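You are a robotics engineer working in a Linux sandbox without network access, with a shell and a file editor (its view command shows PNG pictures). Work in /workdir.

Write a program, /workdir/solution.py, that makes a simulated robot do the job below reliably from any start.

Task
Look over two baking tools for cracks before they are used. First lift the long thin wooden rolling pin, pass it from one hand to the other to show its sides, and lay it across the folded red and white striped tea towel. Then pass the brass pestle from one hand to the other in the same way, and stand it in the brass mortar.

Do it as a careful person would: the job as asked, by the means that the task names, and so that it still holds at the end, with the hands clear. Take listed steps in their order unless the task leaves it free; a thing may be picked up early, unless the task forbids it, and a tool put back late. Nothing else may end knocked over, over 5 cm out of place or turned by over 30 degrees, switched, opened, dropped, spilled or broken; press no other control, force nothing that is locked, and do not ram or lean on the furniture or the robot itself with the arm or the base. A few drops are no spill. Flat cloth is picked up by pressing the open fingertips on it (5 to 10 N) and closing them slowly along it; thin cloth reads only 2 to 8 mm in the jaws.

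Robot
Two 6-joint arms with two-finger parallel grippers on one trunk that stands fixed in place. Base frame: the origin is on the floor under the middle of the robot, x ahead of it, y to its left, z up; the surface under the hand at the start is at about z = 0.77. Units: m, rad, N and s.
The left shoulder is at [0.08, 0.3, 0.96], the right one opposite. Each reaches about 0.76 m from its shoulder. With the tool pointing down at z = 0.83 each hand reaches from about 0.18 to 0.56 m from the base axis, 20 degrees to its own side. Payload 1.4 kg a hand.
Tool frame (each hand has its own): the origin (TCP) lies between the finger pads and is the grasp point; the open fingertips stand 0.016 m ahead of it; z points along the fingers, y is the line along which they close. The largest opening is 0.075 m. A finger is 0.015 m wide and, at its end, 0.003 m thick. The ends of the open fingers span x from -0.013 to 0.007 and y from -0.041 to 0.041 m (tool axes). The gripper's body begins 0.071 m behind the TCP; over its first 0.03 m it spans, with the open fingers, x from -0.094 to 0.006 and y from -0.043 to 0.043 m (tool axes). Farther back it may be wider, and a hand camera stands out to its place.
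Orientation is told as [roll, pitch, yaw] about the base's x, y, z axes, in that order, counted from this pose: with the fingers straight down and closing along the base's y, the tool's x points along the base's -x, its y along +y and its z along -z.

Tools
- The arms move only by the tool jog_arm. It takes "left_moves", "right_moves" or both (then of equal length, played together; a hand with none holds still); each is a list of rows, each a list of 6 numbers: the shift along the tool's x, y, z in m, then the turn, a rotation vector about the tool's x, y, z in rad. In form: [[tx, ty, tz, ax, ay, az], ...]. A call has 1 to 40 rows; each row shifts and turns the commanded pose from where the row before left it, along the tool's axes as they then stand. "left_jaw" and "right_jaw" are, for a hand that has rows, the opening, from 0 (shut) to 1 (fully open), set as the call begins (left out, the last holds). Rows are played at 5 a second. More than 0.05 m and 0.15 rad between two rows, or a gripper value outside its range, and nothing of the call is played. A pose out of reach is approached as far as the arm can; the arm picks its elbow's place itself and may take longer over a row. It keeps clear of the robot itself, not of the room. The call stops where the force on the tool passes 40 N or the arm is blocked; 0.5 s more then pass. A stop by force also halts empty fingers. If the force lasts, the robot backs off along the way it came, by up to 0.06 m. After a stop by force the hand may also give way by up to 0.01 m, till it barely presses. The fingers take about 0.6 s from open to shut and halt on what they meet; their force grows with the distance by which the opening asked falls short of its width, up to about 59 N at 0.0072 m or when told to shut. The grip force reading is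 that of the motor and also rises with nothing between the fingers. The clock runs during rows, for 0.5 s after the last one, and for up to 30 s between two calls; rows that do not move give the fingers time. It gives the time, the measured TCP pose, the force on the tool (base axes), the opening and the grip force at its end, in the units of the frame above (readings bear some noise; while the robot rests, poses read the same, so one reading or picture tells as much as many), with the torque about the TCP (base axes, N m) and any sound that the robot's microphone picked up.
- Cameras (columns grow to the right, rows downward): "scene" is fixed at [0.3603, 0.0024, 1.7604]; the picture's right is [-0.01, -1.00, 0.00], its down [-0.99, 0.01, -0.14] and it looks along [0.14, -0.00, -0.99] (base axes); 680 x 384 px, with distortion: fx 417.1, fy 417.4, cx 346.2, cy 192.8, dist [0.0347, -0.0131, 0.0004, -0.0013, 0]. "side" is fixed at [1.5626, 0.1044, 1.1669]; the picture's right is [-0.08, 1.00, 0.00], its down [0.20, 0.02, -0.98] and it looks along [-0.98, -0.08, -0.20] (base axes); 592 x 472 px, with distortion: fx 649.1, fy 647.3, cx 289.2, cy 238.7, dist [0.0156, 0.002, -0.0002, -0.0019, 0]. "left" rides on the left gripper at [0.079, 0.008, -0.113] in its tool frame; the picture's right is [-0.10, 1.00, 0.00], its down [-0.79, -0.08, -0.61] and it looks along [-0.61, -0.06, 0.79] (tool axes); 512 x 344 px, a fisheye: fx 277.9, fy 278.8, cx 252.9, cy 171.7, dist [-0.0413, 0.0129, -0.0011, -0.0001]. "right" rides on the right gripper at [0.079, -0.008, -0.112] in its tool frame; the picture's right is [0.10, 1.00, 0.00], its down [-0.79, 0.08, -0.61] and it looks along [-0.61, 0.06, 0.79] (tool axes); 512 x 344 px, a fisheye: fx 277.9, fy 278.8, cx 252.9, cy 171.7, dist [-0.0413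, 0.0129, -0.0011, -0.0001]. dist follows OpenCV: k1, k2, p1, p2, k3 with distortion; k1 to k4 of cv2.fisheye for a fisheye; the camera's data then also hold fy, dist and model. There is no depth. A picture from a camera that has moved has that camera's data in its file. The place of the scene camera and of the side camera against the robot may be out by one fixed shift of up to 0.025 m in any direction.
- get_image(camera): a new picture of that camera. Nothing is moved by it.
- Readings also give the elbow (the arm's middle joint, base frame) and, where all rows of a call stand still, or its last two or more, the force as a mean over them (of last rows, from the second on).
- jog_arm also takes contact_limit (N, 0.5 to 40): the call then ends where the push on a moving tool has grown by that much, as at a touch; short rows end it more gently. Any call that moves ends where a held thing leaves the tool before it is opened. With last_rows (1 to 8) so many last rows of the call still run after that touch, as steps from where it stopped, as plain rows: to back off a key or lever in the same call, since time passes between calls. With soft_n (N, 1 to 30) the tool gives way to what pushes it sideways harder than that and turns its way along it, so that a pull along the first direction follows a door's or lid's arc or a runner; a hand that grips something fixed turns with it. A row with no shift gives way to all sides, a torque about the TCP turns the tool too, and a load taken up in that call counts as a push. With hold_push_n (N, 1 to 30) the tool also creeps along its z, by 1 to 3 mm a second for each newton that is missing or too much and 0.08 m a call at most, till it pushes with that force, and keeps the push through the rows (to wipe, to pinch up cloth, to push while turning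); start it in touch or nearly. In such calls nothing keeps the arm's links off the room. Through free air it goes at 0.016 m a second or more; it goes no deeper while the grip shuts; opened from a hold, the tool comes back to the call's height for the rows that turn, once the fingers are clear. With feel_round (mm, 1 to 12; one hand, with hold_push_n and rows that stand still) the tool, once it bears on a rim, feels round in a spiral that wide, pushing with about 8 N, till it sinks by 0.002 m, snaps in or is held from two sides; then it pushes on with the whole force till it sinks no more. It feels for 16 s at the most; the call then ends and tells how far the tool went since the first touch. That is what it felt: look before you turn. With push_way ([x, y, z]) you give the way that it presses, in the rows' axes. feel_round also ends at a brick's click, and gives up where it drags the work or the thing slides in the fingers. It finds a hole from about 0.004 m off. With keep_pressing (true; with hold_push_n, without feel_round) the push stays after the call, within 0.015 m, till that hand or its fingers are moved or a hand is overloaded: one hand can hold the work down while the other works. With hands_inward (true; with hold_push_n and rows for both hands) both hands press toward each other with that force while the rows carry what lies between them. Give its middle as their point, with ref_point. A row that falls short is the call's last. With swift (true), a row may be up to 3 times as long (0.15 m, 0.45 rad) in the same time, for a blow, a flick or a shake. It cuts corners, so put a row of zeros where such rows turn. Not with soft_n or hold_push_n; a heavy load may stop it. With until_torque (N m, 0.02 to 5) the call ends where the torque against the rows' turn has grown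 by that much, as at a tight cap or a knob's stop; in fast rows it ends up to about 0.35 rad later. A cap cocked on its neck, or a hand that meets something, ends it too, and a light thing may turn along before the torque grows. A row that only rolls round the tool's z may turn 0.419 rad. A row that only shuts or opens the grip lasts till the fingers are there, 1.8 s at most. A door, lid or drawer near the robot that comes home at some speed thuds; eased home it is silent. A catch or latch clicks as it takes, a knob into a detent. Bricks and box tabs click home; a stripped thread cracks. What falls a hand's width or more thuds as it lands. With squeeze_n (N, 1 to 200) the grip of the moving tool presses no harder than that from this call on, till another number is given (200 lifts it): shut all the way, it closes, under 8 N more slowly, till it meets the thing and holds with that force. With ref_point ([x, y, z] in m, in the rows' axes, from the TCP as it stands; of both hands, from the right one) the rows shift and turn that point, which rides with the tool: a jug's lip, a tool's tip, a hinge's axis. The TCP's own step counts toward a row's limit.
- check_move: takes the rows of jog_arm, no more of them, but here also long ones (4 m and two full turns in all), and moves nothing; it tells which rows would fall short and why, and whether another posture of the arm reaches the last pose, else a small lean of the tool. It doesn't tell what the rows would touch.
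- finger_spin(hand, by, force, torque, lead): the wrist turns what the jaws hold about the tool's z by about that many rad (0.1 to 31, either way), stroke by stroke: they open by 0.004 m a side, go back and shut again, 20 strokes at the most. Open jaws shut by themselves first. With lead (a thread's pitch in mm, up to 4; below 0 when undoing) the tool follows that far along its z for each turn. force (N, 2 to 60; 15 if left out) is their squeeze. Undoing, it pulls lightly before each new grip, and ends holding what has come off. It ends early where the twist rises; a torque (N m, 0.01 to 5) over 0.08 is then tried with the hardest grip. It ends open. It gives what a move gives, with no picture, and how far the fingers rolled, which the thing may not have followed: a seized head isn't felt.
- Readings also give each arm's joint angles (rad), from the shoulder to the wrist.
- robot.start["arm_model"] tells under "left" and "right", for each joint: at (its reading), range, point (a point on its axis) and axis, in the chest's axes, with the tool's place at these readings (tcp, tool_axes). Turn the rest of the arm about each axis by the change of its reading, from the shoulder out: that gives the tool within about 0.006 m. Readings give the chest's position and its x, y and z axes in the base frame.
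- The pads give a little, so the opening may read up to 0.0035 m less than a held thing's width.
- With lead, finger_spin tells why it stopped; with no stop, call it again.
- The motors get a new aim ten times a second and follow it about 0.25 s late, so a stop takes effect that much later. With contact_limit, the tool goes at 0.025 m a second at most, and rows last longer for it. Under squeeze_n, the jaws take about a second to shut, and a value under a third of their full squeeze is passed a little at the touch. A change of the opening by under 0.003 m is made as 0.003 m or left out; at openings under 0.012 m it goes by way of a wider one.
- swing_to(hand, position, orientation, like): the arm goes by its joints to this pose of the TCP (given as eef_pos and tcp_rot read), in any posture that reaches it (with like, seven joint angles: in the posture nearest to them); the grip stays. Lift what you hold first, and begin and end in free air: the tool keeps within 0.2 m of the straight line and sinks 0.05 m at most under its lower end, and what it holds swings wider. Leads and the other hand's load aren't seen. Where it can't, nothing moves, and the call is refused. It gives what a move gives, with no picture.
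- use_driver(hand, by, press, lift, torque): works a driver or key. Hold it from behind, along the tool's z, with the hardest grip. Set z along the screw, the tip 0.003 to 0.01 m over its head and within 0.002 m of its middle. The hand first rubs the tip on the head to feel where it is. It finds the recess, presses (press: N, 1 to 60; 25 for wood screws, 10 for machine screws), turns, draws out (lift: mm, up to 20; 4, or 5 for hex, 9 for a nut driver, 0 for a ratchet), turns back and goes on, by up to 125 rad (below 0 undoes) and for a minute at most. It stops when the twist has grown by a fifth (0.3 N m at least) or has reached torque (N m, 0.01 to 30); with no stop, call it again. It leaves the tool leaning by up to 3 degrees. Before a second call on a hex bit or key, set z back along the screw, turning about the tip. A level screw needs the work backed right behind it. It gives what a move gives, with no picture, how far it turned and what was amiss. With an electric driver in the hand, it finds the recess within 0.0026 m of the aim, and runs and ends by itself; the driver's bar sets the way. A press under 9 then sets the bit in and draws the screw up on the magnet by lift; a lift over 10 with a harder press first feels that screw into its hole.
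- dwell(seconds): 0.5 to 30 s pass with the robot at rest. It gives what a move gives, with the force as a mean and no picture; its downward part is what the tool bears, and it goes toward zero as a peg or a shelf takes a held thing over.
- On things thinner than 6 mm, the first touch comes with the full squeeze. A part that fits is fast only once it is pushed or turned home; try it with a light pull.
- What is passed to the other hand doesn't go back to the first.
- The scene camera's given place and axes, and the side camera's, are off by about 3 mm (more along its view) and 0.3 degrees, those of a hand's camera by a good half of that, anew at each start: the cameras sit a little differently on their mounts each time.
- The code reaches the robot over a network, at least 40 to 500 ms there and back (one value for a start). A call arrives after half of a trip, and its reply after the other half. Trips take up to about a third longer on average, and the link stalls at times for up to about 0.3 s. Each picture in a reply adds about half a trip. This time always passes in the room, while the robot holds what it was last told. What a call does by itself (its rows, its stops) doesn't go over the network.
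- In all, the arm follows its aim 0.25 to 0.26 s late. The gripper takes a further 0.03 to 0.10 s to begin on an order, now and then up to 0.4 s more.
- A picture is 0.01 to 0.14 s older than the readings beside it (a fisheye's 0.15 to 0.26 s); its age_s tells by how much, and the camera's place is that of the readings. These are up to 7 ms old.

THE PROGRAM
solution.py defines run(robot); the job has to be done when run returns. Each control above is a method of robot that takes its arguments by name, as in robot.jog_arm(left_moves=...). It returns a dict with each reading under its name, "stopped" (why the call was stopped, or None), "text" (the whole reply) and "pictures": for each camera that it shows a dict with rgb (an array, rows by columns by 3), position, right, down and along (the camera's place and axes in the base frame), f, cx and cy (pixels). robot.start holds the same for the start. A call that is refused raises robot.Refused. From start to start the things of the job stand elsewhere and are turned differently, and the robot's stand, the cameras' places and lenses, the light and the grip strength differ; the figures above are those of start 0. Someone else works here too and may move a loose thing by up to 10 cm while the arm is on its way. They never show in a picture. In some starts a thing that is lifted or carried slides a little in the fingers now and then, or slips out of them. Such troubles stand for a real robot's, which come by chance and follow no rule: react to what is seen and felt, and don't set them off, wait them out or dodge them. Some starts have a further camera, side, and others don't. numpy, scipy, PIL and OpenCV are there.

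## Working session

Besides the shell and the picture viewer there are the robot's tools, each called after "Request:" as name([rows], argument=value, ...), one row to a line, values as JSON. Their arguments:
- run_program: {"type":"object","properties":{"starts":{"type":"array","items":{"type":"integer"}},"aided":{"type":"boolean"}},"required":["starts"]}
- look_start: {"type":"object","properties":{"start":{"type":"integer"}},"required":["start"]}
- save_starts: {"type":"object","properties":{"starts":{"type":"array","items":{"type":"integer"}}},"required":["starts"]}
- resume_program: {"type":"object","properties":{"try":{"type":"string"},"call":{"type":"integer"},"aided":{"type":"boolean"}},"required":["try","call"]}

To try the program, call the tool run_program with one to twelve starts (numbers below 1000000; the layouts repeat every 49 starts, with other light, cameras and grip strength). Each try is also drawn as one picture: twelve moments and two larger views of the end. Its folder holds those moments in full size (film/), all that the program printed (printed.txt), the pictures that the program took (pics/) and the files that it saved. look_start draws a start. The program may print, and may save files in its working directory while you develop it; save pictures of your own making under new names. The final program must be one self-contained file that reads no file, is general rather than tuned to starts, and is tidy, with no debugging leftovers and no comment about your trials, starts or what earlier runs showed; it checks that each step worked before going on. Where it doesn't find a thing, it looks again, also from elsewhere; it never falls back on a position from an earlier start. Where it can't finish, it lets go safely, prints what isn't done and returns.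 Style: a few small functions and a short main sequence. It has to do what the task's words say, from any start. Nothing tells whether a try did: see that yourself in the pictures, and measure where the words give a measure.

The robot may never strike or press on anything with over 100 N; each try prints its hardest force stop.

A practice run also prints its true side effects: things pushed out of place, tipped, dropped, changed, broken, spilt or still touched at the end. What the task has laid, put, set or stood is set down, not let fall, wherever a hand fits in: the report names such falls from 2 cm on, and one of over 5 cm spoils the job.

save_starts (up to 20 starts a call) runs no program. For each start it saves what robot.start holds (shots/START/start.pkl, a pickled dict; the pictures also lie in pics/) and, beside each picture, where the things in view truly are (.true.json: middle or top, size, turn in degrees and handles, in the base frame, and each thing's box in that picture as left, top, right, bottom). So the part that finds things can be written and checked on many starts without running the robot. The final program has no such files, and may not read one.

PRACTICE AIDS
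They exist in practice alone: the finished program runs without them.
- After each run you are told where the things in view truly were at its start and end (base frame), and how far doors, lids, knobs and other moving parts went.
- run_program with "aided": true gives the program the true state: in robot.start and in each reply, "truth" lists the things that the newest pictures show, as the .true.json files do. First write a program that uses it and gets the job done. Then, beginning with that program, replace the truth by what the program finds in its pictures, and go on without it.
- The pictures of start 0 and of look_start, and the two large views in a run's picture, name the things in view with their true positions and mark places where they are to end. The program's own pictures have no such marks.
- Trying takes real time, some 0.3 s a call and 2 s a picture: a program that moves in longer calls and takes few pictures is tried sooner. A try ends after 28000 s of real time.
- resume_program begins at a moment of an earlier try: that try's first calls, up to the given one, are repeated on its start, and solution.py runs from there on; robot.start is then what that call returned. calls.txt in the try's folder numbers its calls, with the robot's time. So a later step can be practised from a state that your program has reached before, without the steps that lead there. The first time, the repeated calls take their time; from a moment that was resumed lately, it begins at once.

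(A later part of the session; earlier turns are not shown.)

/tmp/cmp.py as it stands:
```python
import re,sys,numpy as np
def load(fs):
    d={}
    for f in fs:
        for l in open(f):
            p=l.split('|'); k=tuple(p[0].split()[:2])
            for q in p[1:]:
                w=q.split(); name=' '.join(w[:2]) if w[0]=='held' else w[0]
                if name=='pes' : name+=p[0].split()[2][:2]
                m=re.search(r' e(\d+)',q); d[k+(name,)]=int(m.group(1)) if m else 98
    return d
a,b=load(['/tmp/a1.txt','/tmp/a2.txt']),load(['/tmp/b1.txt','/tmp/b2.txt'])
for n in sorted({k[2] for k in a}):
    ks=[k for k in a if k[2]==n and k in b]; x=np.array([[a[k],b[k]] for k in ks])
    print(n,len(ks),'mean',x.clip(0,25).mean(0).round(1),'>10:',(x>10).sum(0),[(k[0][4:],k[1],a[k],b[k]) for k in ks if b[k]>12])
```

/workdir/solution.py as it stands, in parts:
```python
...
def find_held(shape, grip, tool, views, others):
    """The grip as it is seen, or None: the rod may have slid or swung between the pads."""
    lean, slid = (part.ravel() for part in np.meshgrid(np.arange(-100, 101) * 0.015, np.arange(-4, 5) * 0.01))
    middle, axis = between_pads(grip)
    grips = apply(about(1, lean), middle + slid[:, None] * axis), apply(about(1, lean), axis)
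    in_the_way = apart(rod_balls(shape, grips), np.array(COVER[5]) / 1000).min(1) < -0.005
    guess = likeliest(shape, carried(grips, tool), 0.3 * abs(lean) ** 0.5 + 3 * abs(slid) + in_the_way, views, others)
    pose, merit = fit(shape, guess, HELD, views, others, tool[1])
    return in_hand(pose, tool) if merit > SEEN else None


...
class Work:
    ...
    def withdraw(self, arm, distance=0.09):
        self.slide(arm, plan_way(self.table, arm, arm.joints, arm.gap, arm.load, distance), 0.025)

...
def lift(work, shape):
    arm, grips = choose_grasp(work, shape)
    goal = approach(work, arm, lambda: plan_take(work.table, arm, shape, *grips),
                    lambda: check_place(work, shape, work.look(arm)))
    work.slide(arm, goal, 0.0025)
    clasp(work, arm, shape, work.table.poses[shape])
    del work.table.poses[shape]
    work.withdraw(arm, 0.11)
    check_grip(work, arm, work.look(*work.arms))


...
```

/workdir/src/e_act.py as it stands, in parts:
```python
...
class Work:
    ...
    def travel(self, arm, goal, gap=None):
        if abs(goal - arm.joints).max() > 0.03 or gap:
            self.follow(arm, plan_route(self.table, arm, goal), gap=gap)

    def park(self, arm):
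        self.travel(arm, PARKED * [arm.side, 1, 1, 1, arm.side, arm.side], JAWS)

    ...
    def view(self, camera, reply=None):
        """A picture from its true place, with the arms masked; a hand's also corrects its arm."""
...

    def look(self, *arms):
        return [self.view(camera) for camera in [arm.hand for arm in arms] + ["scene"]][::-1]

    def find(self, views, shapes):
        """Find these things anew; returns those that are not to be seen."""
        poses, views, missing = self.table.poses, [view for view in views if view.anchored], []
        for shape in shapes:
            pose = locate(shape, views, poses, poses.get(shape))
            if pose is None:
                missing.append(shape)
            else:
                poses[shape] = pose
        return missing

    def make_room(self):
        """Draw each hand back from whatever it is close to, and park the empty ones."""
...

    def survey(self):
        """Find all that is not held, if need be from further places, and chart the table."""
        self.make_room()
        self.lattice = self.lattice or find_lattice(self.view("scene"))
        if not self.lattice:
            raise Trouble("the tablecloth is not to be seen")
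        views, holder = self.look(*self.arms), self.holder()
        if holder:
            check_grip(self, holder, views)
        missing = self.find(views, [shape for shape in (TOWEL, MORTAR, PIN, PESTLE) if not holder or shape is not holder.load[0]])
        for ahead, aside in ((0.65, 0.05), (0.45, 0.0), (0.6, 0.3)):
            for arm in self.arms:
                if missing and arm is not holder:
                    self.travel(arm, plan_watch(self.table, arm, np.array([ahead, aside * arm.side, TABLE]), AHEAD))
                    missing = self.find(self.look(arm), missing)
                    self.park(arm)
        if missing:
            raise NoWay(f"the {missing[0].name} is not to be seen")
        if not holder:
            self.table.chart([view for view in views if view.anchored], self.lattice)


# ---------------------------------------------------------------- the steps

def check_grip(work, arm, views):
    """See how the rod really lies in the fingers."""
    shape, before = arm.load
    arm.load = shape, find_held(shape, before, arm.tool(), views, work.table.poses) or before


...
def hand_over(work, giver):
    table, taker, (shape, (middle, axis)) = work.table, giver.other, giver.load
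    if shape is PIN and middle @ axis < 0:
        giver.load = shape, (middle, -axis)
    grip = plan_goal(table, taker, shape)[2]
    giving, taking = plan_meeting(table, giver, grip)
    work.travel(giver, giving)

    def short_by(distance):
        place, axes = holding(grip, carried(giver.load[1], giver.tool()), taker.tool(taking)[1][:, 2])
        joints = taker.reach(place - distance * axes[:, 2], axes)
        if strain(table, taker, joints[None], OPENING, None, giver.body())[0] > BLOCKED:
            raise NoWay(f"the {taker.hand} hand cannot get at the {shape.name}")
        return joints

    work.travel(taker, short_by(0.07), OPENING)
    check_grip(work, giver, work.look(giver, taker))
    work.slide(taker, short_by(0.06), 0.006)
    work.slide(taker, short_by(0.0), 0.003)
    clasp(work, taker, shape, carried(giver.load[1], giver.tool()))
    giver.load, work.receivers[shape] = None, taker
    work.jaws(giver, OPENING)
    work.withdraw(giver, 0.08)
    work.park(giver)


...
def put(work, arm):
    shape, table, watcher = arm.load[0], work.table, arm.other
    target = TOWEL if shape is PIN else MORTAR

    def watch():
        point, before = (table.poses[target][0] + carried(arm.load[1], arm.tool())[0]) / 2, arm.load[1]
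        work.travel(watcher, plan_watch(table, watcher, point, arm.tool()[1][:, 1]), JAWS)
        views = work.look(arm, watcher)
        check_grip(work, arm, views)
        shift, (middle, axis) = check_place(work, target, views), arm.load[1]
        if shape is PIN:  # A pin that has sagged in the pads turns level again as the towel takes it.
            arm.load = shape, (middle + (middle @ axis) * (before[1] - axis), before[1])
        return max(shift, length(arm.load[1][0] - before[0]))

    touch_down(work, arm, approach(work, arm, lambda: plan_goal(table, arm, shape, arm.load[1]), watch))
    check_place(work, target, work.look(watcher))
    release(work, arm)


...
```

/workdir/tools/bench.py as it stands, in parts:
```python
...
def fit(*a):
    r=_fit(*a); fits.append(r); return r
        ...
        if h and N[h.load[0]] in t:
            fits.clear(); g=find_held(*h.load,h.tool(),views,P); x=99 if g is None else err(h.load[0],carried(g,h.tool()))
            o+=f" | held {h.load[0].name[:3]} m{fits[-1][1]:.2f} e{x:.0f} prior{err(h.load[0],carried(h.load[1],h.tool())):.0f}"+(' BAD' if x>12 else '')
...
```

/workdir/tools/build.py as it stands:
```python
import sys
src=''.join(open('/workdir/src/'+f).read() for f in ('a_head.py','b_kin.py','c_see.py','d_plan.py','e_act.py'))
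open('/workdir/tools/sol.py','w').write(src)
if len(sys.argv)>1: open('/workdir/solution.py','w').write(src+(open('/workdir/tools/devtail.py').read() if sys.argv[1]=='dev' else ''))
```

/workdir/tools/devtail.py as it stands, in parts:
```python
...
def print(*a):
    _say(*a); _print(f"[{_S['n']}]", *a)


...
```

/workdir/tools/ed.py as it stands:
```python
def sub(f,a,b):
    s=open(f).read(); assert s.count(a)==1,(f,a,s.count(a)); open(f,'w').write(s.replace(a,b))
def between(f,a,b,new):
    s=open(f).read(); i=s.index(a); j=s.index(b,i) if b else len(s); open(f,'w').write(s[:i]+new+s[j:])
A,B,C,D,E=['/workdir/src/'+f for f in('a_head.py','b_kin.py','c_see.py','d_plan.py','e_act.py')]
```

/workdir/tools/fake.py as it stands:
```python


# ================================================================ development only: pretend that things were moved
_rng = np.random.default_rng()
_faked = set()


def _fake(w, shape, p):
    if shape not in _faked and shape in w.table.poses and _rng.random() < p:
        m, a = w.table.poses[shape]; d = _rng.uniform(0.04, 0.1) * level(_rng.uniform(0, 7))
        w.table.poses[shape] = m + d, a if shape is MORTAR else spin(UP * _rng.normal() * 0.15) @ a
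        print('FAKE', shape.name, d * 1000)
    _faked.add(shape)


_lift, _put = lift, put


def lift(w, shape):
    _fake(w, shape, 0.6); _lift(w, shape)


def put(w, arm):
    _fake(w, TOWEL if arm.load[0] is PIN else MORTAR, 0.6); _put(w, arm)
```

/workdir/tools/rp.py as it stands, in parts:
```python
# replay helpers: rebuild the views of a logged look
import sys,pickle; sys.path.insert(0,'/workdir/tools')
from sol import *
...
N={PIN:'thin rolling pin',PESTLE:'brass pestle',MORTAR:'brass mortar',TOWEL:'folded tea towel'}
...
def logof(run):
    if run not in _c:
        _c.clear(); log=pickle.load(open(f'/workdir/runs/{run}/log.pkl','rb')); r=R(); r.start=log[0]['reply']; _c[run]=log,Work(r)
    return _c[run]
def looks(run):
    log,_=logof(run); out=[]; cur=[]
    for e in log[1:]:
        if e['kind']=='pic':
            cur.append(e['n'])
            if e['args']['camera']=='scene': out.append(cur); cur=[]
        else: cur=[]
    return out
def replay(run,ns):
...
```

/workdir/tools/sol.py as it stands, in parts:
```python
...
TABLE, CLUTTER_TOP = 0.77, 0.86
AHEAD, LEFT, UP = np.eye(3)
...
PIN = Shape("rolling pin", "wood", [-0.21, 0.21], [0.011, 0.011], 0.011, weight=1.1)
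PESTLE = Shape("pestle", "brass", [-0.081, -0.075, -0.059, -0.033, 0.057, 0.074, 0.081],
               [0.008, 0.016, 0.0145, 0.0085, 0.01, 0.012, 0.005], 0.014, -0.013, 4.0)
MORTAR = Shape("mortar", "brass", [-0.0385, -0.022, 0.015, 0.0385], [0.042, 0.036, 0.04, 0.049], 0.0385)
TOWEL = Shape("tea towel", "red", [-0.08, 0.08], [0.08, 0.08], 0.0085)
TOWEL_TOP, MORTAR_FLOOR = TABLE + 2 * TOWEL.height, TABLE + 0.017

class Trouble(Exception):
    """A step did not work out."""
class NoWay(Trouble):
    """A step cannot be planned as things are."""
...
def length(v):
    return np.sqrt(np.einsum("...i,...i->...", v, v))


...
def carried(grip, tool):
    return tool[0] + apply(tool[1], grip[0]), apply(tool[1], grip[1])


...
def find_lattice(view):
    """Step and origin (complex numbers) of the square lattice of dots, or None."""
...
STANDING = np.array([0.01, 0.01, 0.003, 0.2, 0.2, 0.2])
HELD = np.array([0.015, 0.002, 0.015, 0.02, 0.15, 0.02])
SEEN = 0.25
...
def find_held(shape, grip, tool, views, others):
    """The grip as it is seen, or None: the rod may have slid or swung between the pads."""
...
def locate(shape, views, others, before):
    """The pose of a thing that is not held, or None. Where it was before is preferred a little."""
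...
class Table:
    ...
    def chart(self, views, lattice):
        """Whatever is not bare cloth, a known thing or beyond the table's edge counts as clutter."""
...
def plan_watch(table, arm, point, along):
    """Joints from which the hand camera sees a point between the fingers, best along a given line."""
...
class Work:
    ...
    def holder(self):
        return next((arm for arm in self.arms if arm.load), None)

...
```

View /workdir/runs/015_start853/film.png

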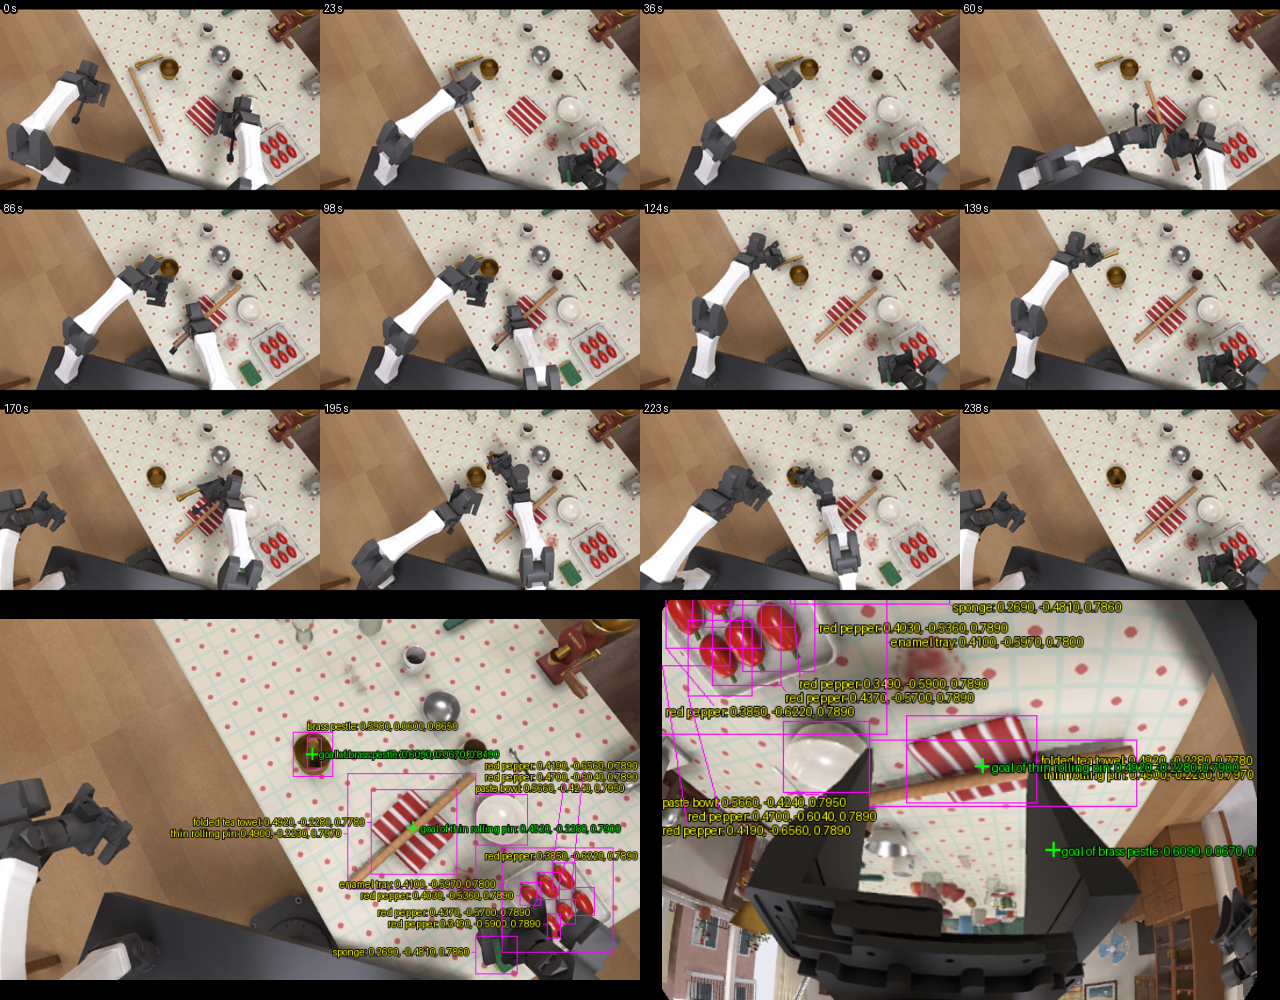

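```bash
cd /workdir && export OMP_NUM_THREADS=1 && cat > tools/t_held.py <<'E'
import sys,glob,pickle; sys.path.insert(0,'/workdir/tools')
from rp import *
import sol
cases=[]
for d in sorted(glob.glob('/workdir/runs/01[2345]_*')):
    run=d.split('/')[-1]; ref=None
    for ns in looks(run):
        log,w=logof(run); e=[x for x in log if x.get('n')==ns[-1]][0]
        ld=[l for l in e['load'] if l and l[0]=='pestle']
        if not ld or len(ns)<3 or not 0.02<-ld[0][1][0]@ld[0][1][1]: continue
        w,views,t=replay(run,ns); h=w.holder(); pose=carried(h.load[1],h.tool())
        if pose[1][2]<0.9 or pose[0][2]<0.92: continue
        m=locate(MORTAR,[v for v in views if v.anchored],{},w.table.poses[MORTAR]); ref=(m[0]-t[N[MORTAR]]['centre'])*[1,1,0]
        for v in views: del v.rgb
        cases.append((run,ns[-1],views,h.load[1],h.tool(),{MORTAR.name:m},t[N[PESTLE]]['centre']+ref,t[N[PESTLE]]['tilt'])); break
pickle.dump(cases,open('/tmp/held.pkl','wb')); print(len(cases))
E
python tools/t_held.py; cat > tools/t_held2.py <<'E'
import sys,pickle; sys.path.insert(0,'/workdir/tools')
from rp import *
import sol
cases=pickle.load(open('/tmp/held.pkl','rb')); H=sol.HELD.copy()
V={'all':(0,H),'anch':(1,H),'anch loose':(1,np.array([.015,.008,.015,.06,.15,.06])),'anch tight':(1,np.array([.004,.003,.004,.03,.08,.03]))}
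res={k:[] for k in V}; pri=[]
for run,n,views,grip,tool,o,truth,tilt in cases:
    o={MORTAR:o['mortar']}; p=carried(grip,tool); s=f"{run[:3]+run[9:]:7s} t{tilt} prior{(p[0]-truth)*1000}"; pri.append(length((p[0]-truth)[:2]))
    for k,(a,sp) in V.items():
        sol.HELD=sp; g=sol.find_held(PESTLE,grip,tool,[v for v in views if v.anchored or not a],o) or grip; p=carried(g,tool)
        s+=f" | {(p[0]-truth)*1000} t{np.degrees(np.arccos(p[1][2])):.0f}"; res[k].append([length((p[0]-truth)[:2])*1000,abs(p[0]-truth)[2]*1000,abs(np.degrees(np.arccos(p[1][2]))-tilt)])
    print(s)
print(np.mean(pri)*1000)
for k in V: print(k,np.mean(res[k],0),np.max(res[k],0))
E
python tools/t_held2.py
```

```text
27
01215   t2 prior[13.8 -1.5 -1.5] | [ 4.2 -5.1 -1.5] t2 | [ 5.4 -5.3 -8.7] t2 | [ 3.2 -3.4 -3.6] t3 | [  6.5  -6.1 -10.3] t2
01219   t1 prior[ 3.2 -4.2 -1.8] | [-0.1  0.2 -1.9] t1 | [-0.2 -0.2 -1.9] t1 | [-1.   5.5  2.1] t3 | [ 0.2 -1.6 -1.8] t2
01225   t0 prior[4.2 0.  2. ] | [ 3.9 -2.2 -0.7] t1 | [ 1.4 -0.3  0.4] t1 | [-1.1  1.7  2.5] t1 | [0.5 0.5 1.5] t1
01227   t1 prior[ 6.2 -4.   4.5] | [ 4.5 -5.8  2.6] t0 | [ 1.8 -2.7  2.9] t1 | [-2.2  1.9  4.1] t2 | [ 0.3 -0.8  3.8] t1
01234   t1 prior[ 1.2 -1.4  2.4] | [ 0.7 -1.7  1.9] t1 | [ 0.1 -0.8  0.7] t1 | [-1.6  0.7  1.5] t0 | [-0.4 -0.3  1. ] t1
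0126    t1 prior[19.8 -2.8  6. ] | [ 7.2 -7.4 -8.5] t1 | [  6.6  -6.6 -11.4] t1 | [ 4.3 -4.7 -4.8] t2 | [  7.1  -7.  -11.8] t1
013101  t0 prior[ 4.1 -3.7  5.1] | [ 2.4 -5.   3. ] t0 | [ 0.9 -2.4  1.1] t1 | [-4.2  4.7  5.1] t5 | [-0.5 -0.4  2.9] t2
013203  t1 prior[ 4.5  5.  14.5] | [ 2.1 -2.3 10.7] t0 | [ 0.7 -1.2  1.3] t1 | [-0.8 -0.2  1.8] t0 | [ 0.3 -0.9  2.2] t1
013254  t4 prior[9.3 2.8 6.1] | [0.4 0.2 4. ] t4 | [ 1.2 -1.4 -3.9] t4 | [-0.6  0.8 -2.2] t4 | [ 1.3 -1.4 -4.1] t4
013305  t4 prior[ 1.6 -6.2  1.2] | [ 4.3 -3.9  0.4] t5 | [ 2.7 -2.1  0.5] t5 | [ 1.2 -0.5  0.2] t4 | [ 2.1 -1.5  0.5] t4
013356  t2 prior[ 2.4 -1.6  2.2] | [ 2.   0.7 -1.2] t2 | [ 0.9 -0.8 -1. ] t2 | [-1.  -3.2  1.5] t2 | [ 0.1 -1.8  1.2] t2
0136    t6 prior[15.   0.9  6. ] | [ 3.6 -4.3 -6.3] t5 | [ 2.1 -3.2 -4.4] t6 | [-0.  -1.1 -2.4] t6 | [ 2.1 -3.1 -2.3] t5
014152  t0 prior[ 1.4 -3.3  2.6] | [ 0.8 -0.7  2.2] t1 | [ 1.2 -0.7  0.5] t0 | [-2.5  2.7  2.4] t2 | [-0.4  0.7  2.3] t0
014305  t1 prior[ 5.3 -4.4  2.3] | [ 5.  -4.4  2.2] t1 | [ 3.5 -2.5  2.2] t0 | [0.8 1.  2. ] t2 | [ 2.7 -1.5  2. ] t1
01437   t0 prior[ 2.3 -1.6  4.3] | [ 1.9 -1.1  3. ] t0 | [ 1.3 -0.1  0.9] t0 | [-2.4  3.7  3.5] t0 | [0.3 0.9 1.6] t0
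014492  t1 prior[ 6.9 -5.9  1.5] | [ 3.8 -7.1 -2.5] t1 | [ 1.8 -4.  -2.2] t1 | [-0.8 -0.5 -0.1] t2 | [ 1.  -3.  -0.2] t1
014547  t1 prior[ 1.1 -2.3  7.7] | [ 2.6 -2.9  1.3] t1 | [ 1.3 -0.9  0.6] t1 | [-2.1  3.1  5.9] t3 | [-0.4  0.7  5.8] t2
014598  t7 prior[-5.3 -4.2  4.5] | [ 0.5 -2.7  4.4] t7 | [ 1.5 -2.5 -0.1] t6 | [-2.3  4.3  3.9] t7 | [-0.5  0.2  3.9] t6
014649  t2 prior[ 1.  -6.4  5.5] | [ 1.8 -3.6  5.2] t2 | [ 1.4 -2.4  5. ] t1 | [-1.1  1.8  5.2] t3 | [ 0.5 -1.   5.1] t1
014700  t1 prior[ 5.9  3.3 -3.1] | [ 3.9  4.  -2.1] t0 | [ 3.3  3.1 -2.3] t0 | [ 1.6  1.  -1.6] t0 | [ 2.6  2.2 -2.1] t0
014751  t1 prior[ 2.4 -4.2  7.3] | [ 1.5 -3.7  6.7] t1 | [ 0.2 -1.7  4. ] t1 | [-4.   3.   5.8] t3 | [-0.8 -0.5  4.3] t1
014802  t3 prior[-1.7 -3.8  6.6] | [ 0.5 -1.7  6.1] t3 | [-1.7  0.7  6.3] t3 | [-5.1  4.3  8. ] t4 | [-3.   2.   6.8] t3
014853  t6 prior[-2.3 -1.5  7.3] | [ 1.3 -1.7  1.9] t6 | [-1.4  0.3  5.9] t7 | [-3.5  2.6  6.5] t8 | [-1.8  0.8  5.9] t7
014904  t7 prior[-4.2 -4.2 11.3] | [ 0.5 -1.3  2.2] t7 | [-0.3  0.   1. ] t7 | [-1.5  1.1  1.6] t7 | [-0.6  0.3  1.2] t7
01515   t1 prior[ 5.9 -7.6  0.1] | [ 5.2 -6.2 -0.3] t1 | [ 2.3 -3.3 -0.1] t1 | [-0.8 -0.   0.2] t1 | [ 1.7 -2.5 -0.5] t1
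015547  t1 prior[-0.4 -0.7  9.4] | [ 3.5 -2.6  1.3] t1 | [0.1 0.4 1.4] t1 | [-4.4  3.8  8.1] t3 | [-0.9  1.1  3.8] t1
015853  t2 prior[ 2.7 -0.2  4.6] | [ 2.6 -3.6  0.7] t2 | [ 0.7 -1.7 -0.4] t2 | [ 0.5 -1.6 -0.3] t2 | [ 1.  -1.8 -1.7] t2
6.460640058377613
all [4.2 3.1 0.4] [10.4 10.7  1. ]
anch [2.7 2.6 0.4] [ 9.4 11.4  1.4]
anch loose [3.2 3.2 1. ] [6.7 8.1 5. ]
anch tight [2.3 3.4 0.5] [10.  11.8  1.7]
```

```bash
cd /workdir && export OMP_NUM_THREADS=1 && PYTHONPATH=tools python - <<'E'
from ed import *
sub(C,'HELD = np.array([0.015, 0.002, 0.015, 0.02, 0.15, 0.02])','HELD = np.array([0.008, 0.003, 0.008, 0.025, 0.1, 0.025])')
sub(E,'''    def look(self, *arms):
        return [self.view(camera) for camera in [arm.hand for arm in arms] + ["scene"]][::-1]
''','''    def look(self, *arms):
        """Views from above and from these hands, as far as their places are sure."""
        return [view for view in map(self.view, [arm.hand for arm in arms] + ["scene"]) if view.anchored][::-1]
''')
sub(E,'''        poses, views, missing = self.table.poses, [view for view in views if view.anchored], []
''','''        poses, missing = self.table.poses, []
''')
between(E,'    def survey(self):','''

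# ---------------------------------------------------------------- the steps''','''    def survey(self):
        """Find the things, if need be from further places, and chart the table. With a load in
        hand, only its place has to be found."""
        self.make_room()
        self.lattice = self.lattice or find_lattice(self.view("scene"))
        if not self.lattice:
            raise Trouble("the tablecloth is not to be seen")
        views, holder = self.look(*self.arms), self.holder()
        missing = self.find(views, [PLACES[holder.load[0]]] if holder else [TOWEL, MORTAR, PIN, PESTLE])
        for ahead, aside in ((0.65, 0.05), (0.45, 0.0), (0.6, 0.3)):
            for arm in self.arms:
                if missing and arm is not holder:
                    self.travel(arm, plan_watch(self.table, arm, np.array([ahead, aside * arm.side, TABLE]), AHEAD))
                    missing = self.find(self.look(arm), missing)
                    self.park(arm)
        if holder:
            check_grip(self, holder, views)
        if missing:
            raise NoWay(f"the {missing[0].name} is not to be seen")
        if not holder:
            self.table.chart(views, self.lattice)
''')
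sub(E,'''    shape, table, watcher = arm.load[0], work.table, arm.other
    target = TOWEL if shape is PIN else MORTAR
''','''    shape, target, table, watcher = arm.load[0], PLACES[arm.load[0]], work.table, arm.other
''')
sub(E,'''    check_grip(work, giver, work.look(giver, taker))
''','''    views = work.look(giver, taker)
    work.find(views, [MORTAR])
    check_grip(work, giver, views)
''')
sub(A,'''TOWEL_TOP, MORTAR_FLOOR''','''PLACES = {PIN: TOWEL, PESTLE: MORTAR}
TOWEL_TOP, MORTAR_FLOOR''')
sub('/workdir/tools/bench.py','g=find_held(*h.load,h.tool(),views,P)','g=find_held(*h.load,h.tool(),av,P)')
E
cp /tmp/b1.txt /tmp/a1.txt; cp /tmp/b2.txt /tmp/a2.txt
python tools/build.py; (python tools/bench.py 013_start6 013_start101 013_start203 013_start254 013_start37 012_start15 012_start19 > /tmp/b1.txt 2>&1 &) ; python tools/bench.py 013_start305 013_start356 012_start25 012_start27 012_start34 012_start6 > /tmp/b2.txt 2>&1; sleep 25; python /tmp/cmp.py | grep held; grep -h "held" /tmp/b1.txt /tmp/b2.txt | grep "e99\| e[1-9][0-9] prior" | cut -c1-70
```

```text
held pes 55 mean [4.9 8.4] >10: [ 5 13] [('start6', '87', 8, 99), ('start101', '97', 6, 99), ('start203', '92', 5, 99), ('start15', '124', 99, 41), ('start15', '150', 4, 99), ('start19', '82', 3, 99), ('start305', '160', 5, 99), ('start356', '88', 3, 99), ('start25', '83', 4, 99), ('start27', '88', 7, 99), ('start34', '111', 2, 99), ('start6', '78', 15, 14), ('start6', '93', 12, 17)]
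held rol 61 mean [3.9 3. ] >10: [2 0] []
013_start6 78 v3a2 | held pes m0.81 e10 prior18 | mor 2.50/-9.00 e2 | 
013_start6 87 v3a2 | held pes m0.20 e99 prior14 BAD | mor 2.17/-9.00 e
013_start101 97 v3a2 | held pes m0.02 e99 prior6 BAD | mor 1.93/-9.00 
013_start203 92 v3a2 | held pes m0.21 e99 prior10 BAD | mor 1.88/-9.00
012_start15 124 v3a3 | held pes m0.29 e41 prior11 BAD | mor 2.59/-9.00
012_start15 140 v3a2 | held pes m0.75 e10 prior15 | mor 2.65/-9.00 e1 
012_start15 150 v3a2 | held pes m0.15 e99 prior7 BAD | mor 1.94/-9.00 
012_start19 82 v3a2 | held pes m0.07 e99 prior2 BAD | mor 2.03/-9.00 e
013_start305 160 v3a2 | held pes m0.18 e99 prior6 BAD | mor 2.21/-9.00
013_start356 88 v3a2 | held pes m0.18 e99 prior4 BAD | mor 1.72/-9.00 
012_start25 83 v3a2 | held pes m0.19 e99 prior5 BAD | mor 2.16/-9.00 e
012_start27 88 v3a2 | held pes m0.17 e99 prior8 BAD | mor 1.65/-9.00 e
012_start34 111 v3a2 | held pes m0.19 e99 prior2 BAD | mor 2.15/-9.00 
012_start6 78 v3a2 | held pes m0.82 e14 prior22 BAD | mor 2.44/-9.00 e
012_start6 93 v3a2 | held pes m0.27 e17 prior19 BAD | mor 2.30/-9.00 e
```

```bash
cd /workdir && export OMP_NUM_THREADS=1 && sed -i 's/find_held(\*h.load,h.tool(),views,P)/find_held(*h.load,h.tool(),[v for v in views if v.anchored],P)/' tools/ev.py && python tools/ev.py pes 012_start15:124 012_start15:96; grep -v "plan_route\|register" runs/012_start15/dev.txt | cut -c1-170 | awk -F'[][]' '{split($2,a," "); if (a[1]>=90 && a[1]<=130) print}' | grep -v "plan_\|fit"
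```

```text
012_start15:124 [np.float64(0.29)] [520.3  74.  851.1] [0.511, 0.072, 0.89]
012_start15:96 [np.float64(0.63)] [687.1  87.4 870.5] [0.664, 0.094, 0.872]
[ 91 191.3] slide left miss[ 0.9 -0.3  0.3][-0.1 -0.1  0.2] F[-12.8   4.8   1.8]
[ 92 193.2] clasp left gap17.8 st-22 ln45.4 w1 off[4.1 0.  4. ] pes[731  52 783]h-52 s-0.0 err[11.6 -4.2 -1.4] tilt91
[ 93 197.8] slide left miss[ 0.4  1.  -3.8][0.1 0.4 0.2] F[ 7.8 -3.2 -3.3]
[ 96 197.8] check_grip left gap17.8 st-22 ln49.8 w1 off[ 6.2 -3.8  5.2] pes[688  88 868]h-51 s-4.8 err[ 2.8 -1.1 -4. ] tilt92
[ 96 197.8] Trouble: the hands cannot meet at the pestle
[100 202.9] check_grip left gap17.8 st-22 ln50.6 w1 off[ 6.6 -3.5  5.5] pes[688  88 867]h-51 s-5.6 err[ 2.8 -0.7 -4.8] tilt92
[102 211.8] slide left miss[ 0.8 -0.3 -1.4][ 0.1  0.1 -0.2] F[ 2.1  0.6 -3.8]
[106 219.9] slide left miss[-1.5  0.3 -2.7][ 0.   0.2 -0.1] F[ 0.7 -1.1 -2.2]
[107 223.0] touch_down miss[-1.4 -1.2 -1.9] F[-0.9  0.1  3.2] left gap17.8 st-22 ln50.6 w1 off[ 6.6 -3.5  5.5] pes[550  54 782]h-28 s0.2 err[ 2.8 -3.9 -4.8] tilt89
[109 227.9] slide left miss[-0.8  0.5 -3.1][ 0.4  0.4 -0.2] F[ 2.6 -2.3 -1.7]
[114 233.3] find mor[798 -46 807] err[ 0.9 -0.6 -0.7] tilt0 | tea[ 500 -263  778]h15 s0.0 err[-1.   5.4  0.5] tilt0 | rol[ 501 -262  797]h-164 s0.2 err[ 2.5  0.7 -0.4] ti
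[117 241.9] find pes[555  56 782]h-29 s-0.1 err[ 6.8 -2.9 -3. ] tilt91
[117 241.9] check_place 4.3 pes[555  56 782]h-29 s-0.1 err[ 6.8 -2.9 -3. ] tilt91
[118 245.6] slide left miss[2.1 0.1 2.2][-0.3 -0.6  0.1] F[-4.4  1.6 -0.8]
[119 248.1] slide left miss[1.3 0.5 1.3][ 0.  -0.1 -0.1] F[-4.4  2.8  1.5]
[120 250.2] clasp left gap18.2 st-17 ln27.5 w1 off[3.2 0.  6.2] pes[555  57 782]h-28 s-0.1 err[ 6.5 -1.7 -2. ] tilt91
[121 254.3] slide left miss[ 2.3 -1.   0.4][ 0.  -0.2  0.1] F[-0.2  0.8 -5. ]
[124 254.3] check_grip left gap18.2 st-18 ln46.2 w1 off[17.  -3.7 16.3] pes[534  66 869]h-29 s-18.7 err[  1.7  -0.7 -21. ] tilt91
[129 264.7] check_grip left gap18.2 st-10 ln36.6 w1 off[7.3 4.9 9.3] pes[ 468 -129  914]h-17 s-1.3 err[ 1.5  2.9 -8. ] tilt82
[130 269.3] slide right miss[0.2 0.1 1.2][-0.1  0.  -0.1] F[-5.1  0.6 -0.3]
```

View /workdir/view/out.png

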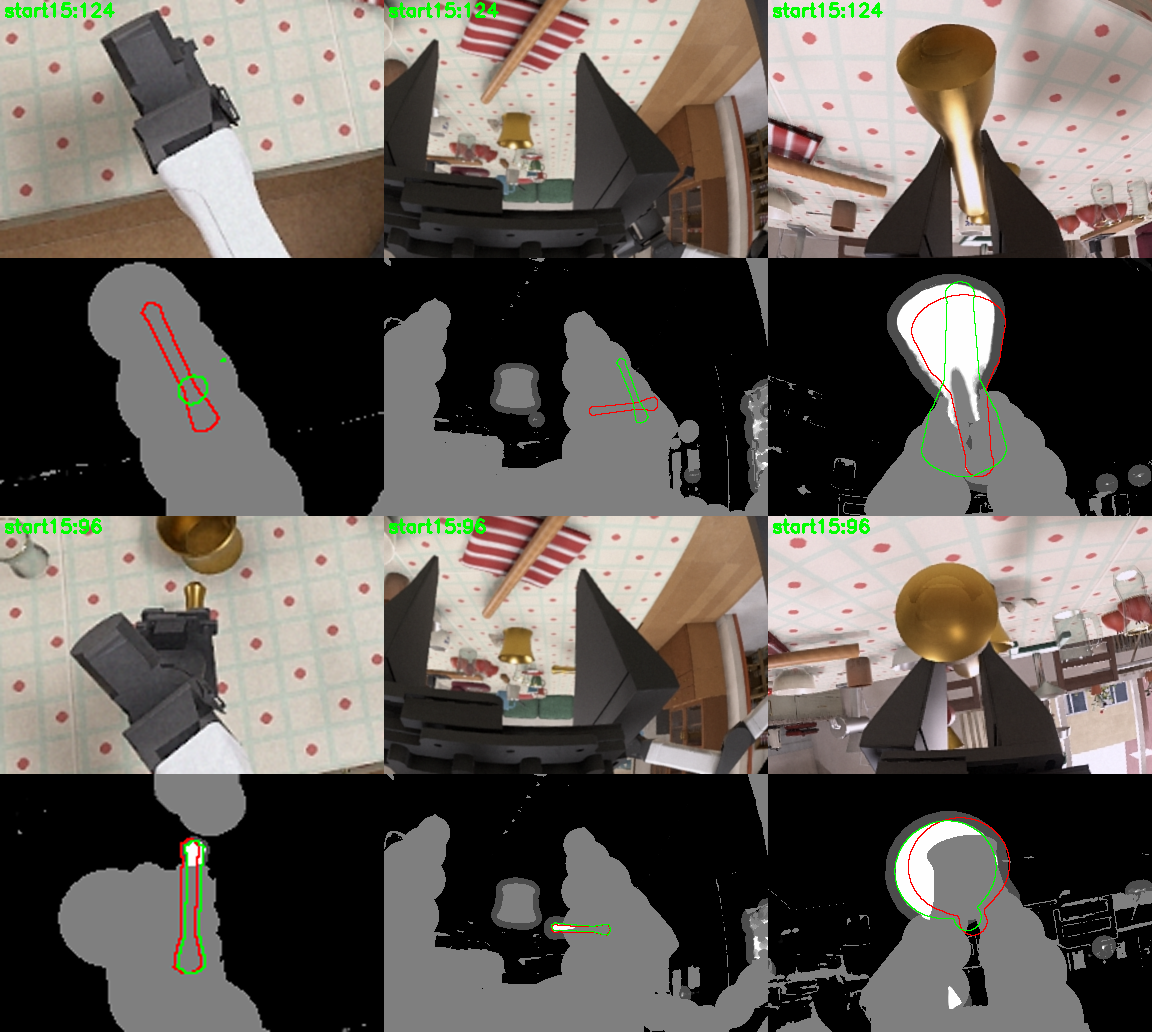

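```bash
cd /workdir && export OMP_NUM_THREADS=1 && PYTHONPATH=tools python - <<'E'
from ed import *
sub(C,'''    pose, merit = fit(shape, guess, HELD, views, others, tool[1])
    return in_hand''','''    kept, found = (fit(shape, pose, HELD, views, others, tool[1]) for pose in (carried((middle, axis), tool), guess))
    pose, merit = found if found[1] > kept[1] + 0.15 else kept
    return in_hand''')
sub(E,'''    work.withdraw(arm, 0.11)
    check_grip(work, arm, work.look(*work.arms))
''','''    work.withdraw(arm, 0.11)
''')
E
python tools/build.py; (python tools/bench.py 012_start15 014_start547 > /tmp/c1.txt 2>&1 &) ; python tools/bench.py 014_start853 013_start305 > /tmp/c2.txt 2>&1; sleep 10; grep -h held /tmp/c1.txt /tmp/c2.txt | cut -c5-56 | paste - -; python tools/build.py dev; cat tools/fake.py >> solution.py
```

```text
start15 20 v3a3 | held rol m0.87 e2 prior2 1.6s	start15 24 v3a3 | held rol m0.87 e2 prior4 1.6s
start15 45 v3a3 | held rol m0.73 e4 prior5 1.0s	start15 50 v3a3 | held rol m1.56 e2 prior5 1.1s
start15 63 v3a3 | held rol m1.80 e2 prior22 0.9s	start15 68 v3a3 | held rol m1.69 e2 prior2 0.9s
start15 77 v3a3 | held rol m1.79 e2 prior2 0.9s	start15 96 v3a3 | held pes m0.63 e4 prior6 | mor 3.5
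start15 124 v3a3 | held pes m0.29 e4 prior11 | mor 2	start15 129 v3a3 | held pes m1.14 e3 prior21 | mor 3
start15 140 v3a2 | held pes m0.75 e6 prior15 | mor 2	start15 150 v3a2 | held pes m0.15 e99 prior7 BAD | m
start547 32 v3a3 | held rol m1.01 e10 prior2 1.1s	start547 37 v3a3 | held rol m1.59 e2 prior11 1.1s
start547 50 v3a3 | held rol m1.64 e1 prior26 1.0s	start547 55 v3a3 | held rol m1.02 e12 prior36 1.2s
start547 60 v3a3 | held rol m1.89 e5 prior29 0.9s	start547 65 v3a3 | held rol m1.58 e8 prior5 1.1s
start547 87 v3a3 | held rol m0.85 e1 prior2 1.1s	start547 92 v3a3 | held rol m1.35 e1 prior2 1.0s
start547 97 v2a2 | held rol m1.20 e2 prior2 0.5s	start547 117 v3a3 | held pes m0.84 e4 prior3 | mor 2
start547 122 v3a3 | held pes m1.32 e2 prior5 | mor 3	start547 133 v3a2 | held pes m0.76 e3 prior8 | mor 2
start547 140 v2a2 | held pes m0.20 e99 prior2 BAD | 	start853 30 v3a3 | held rol m0.78 e11 prior2 2.0s
start853 35 v3a3 | held rol m1.70 e7 prior11 2.1s	start853 46 v3a3 | held rol m1.97 e1 prior39 1.9s
start853 51 v3a3 | held rol m1.03 e2 prior41 1.7s	start853 56 v3a3 | held rol m1.58 e4 prior20 1.5s
start853 60 v3a3 | held rol m1.17 e7 prior5 1.3s	start853 82 v3a3 | held rol m0.95 e3 prior5 1.0s
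start853 87 v3a3 | held rol m1.41 e3 prior3 1.0s	start853 93 v2a2 | held rol m1.23 e3 prior3 0.5s
start853 112 v3a3 | held pes m0.99 e2 prior3 | mor 3	start853 117 v3a3 | held pes m1.61 e1 prior3 | mor 0
start853 129 v3a2 | held pes m0.74 e4 prior8 | mor 2	start853 136 v2a2 | held pes m0.16 e99 prior3 BAD | 
start305 17 v3a3 | held rol m0.73 e3 prior3 1.0s	start305 22 v3a3 | held rol m0.88 e3 prior12 1.1s
start305 30 v3a3 | held rol m0.88 e4 prior7 1.1s	start305 51 v3a3 | held rol m0.84 e4 prior7 1.0s
start305 56 v3a3 | held rol m0.73 e3 prior3 1.2s	start305 67 v3a3 | held rol m1.19 e3 prior4 1.3s
start305 75 v3a3 | held rol m1.35 e2 prior5 1.4s	start305 115 v3a2 | held pes m1.00 e2 prior79 | mor 
start305 135 v3a3 | held pes m1.21 e2 prior2 | mor 3	start305 140 v3a3 | held pes m0.91 e2 prior3 | mor 3
start305 151 v3a2 | held pes m0.70 e4 prior8 | mor 2	start305 160 v3a2 | held pes m0.18 e99 prior6 BAD | 
```

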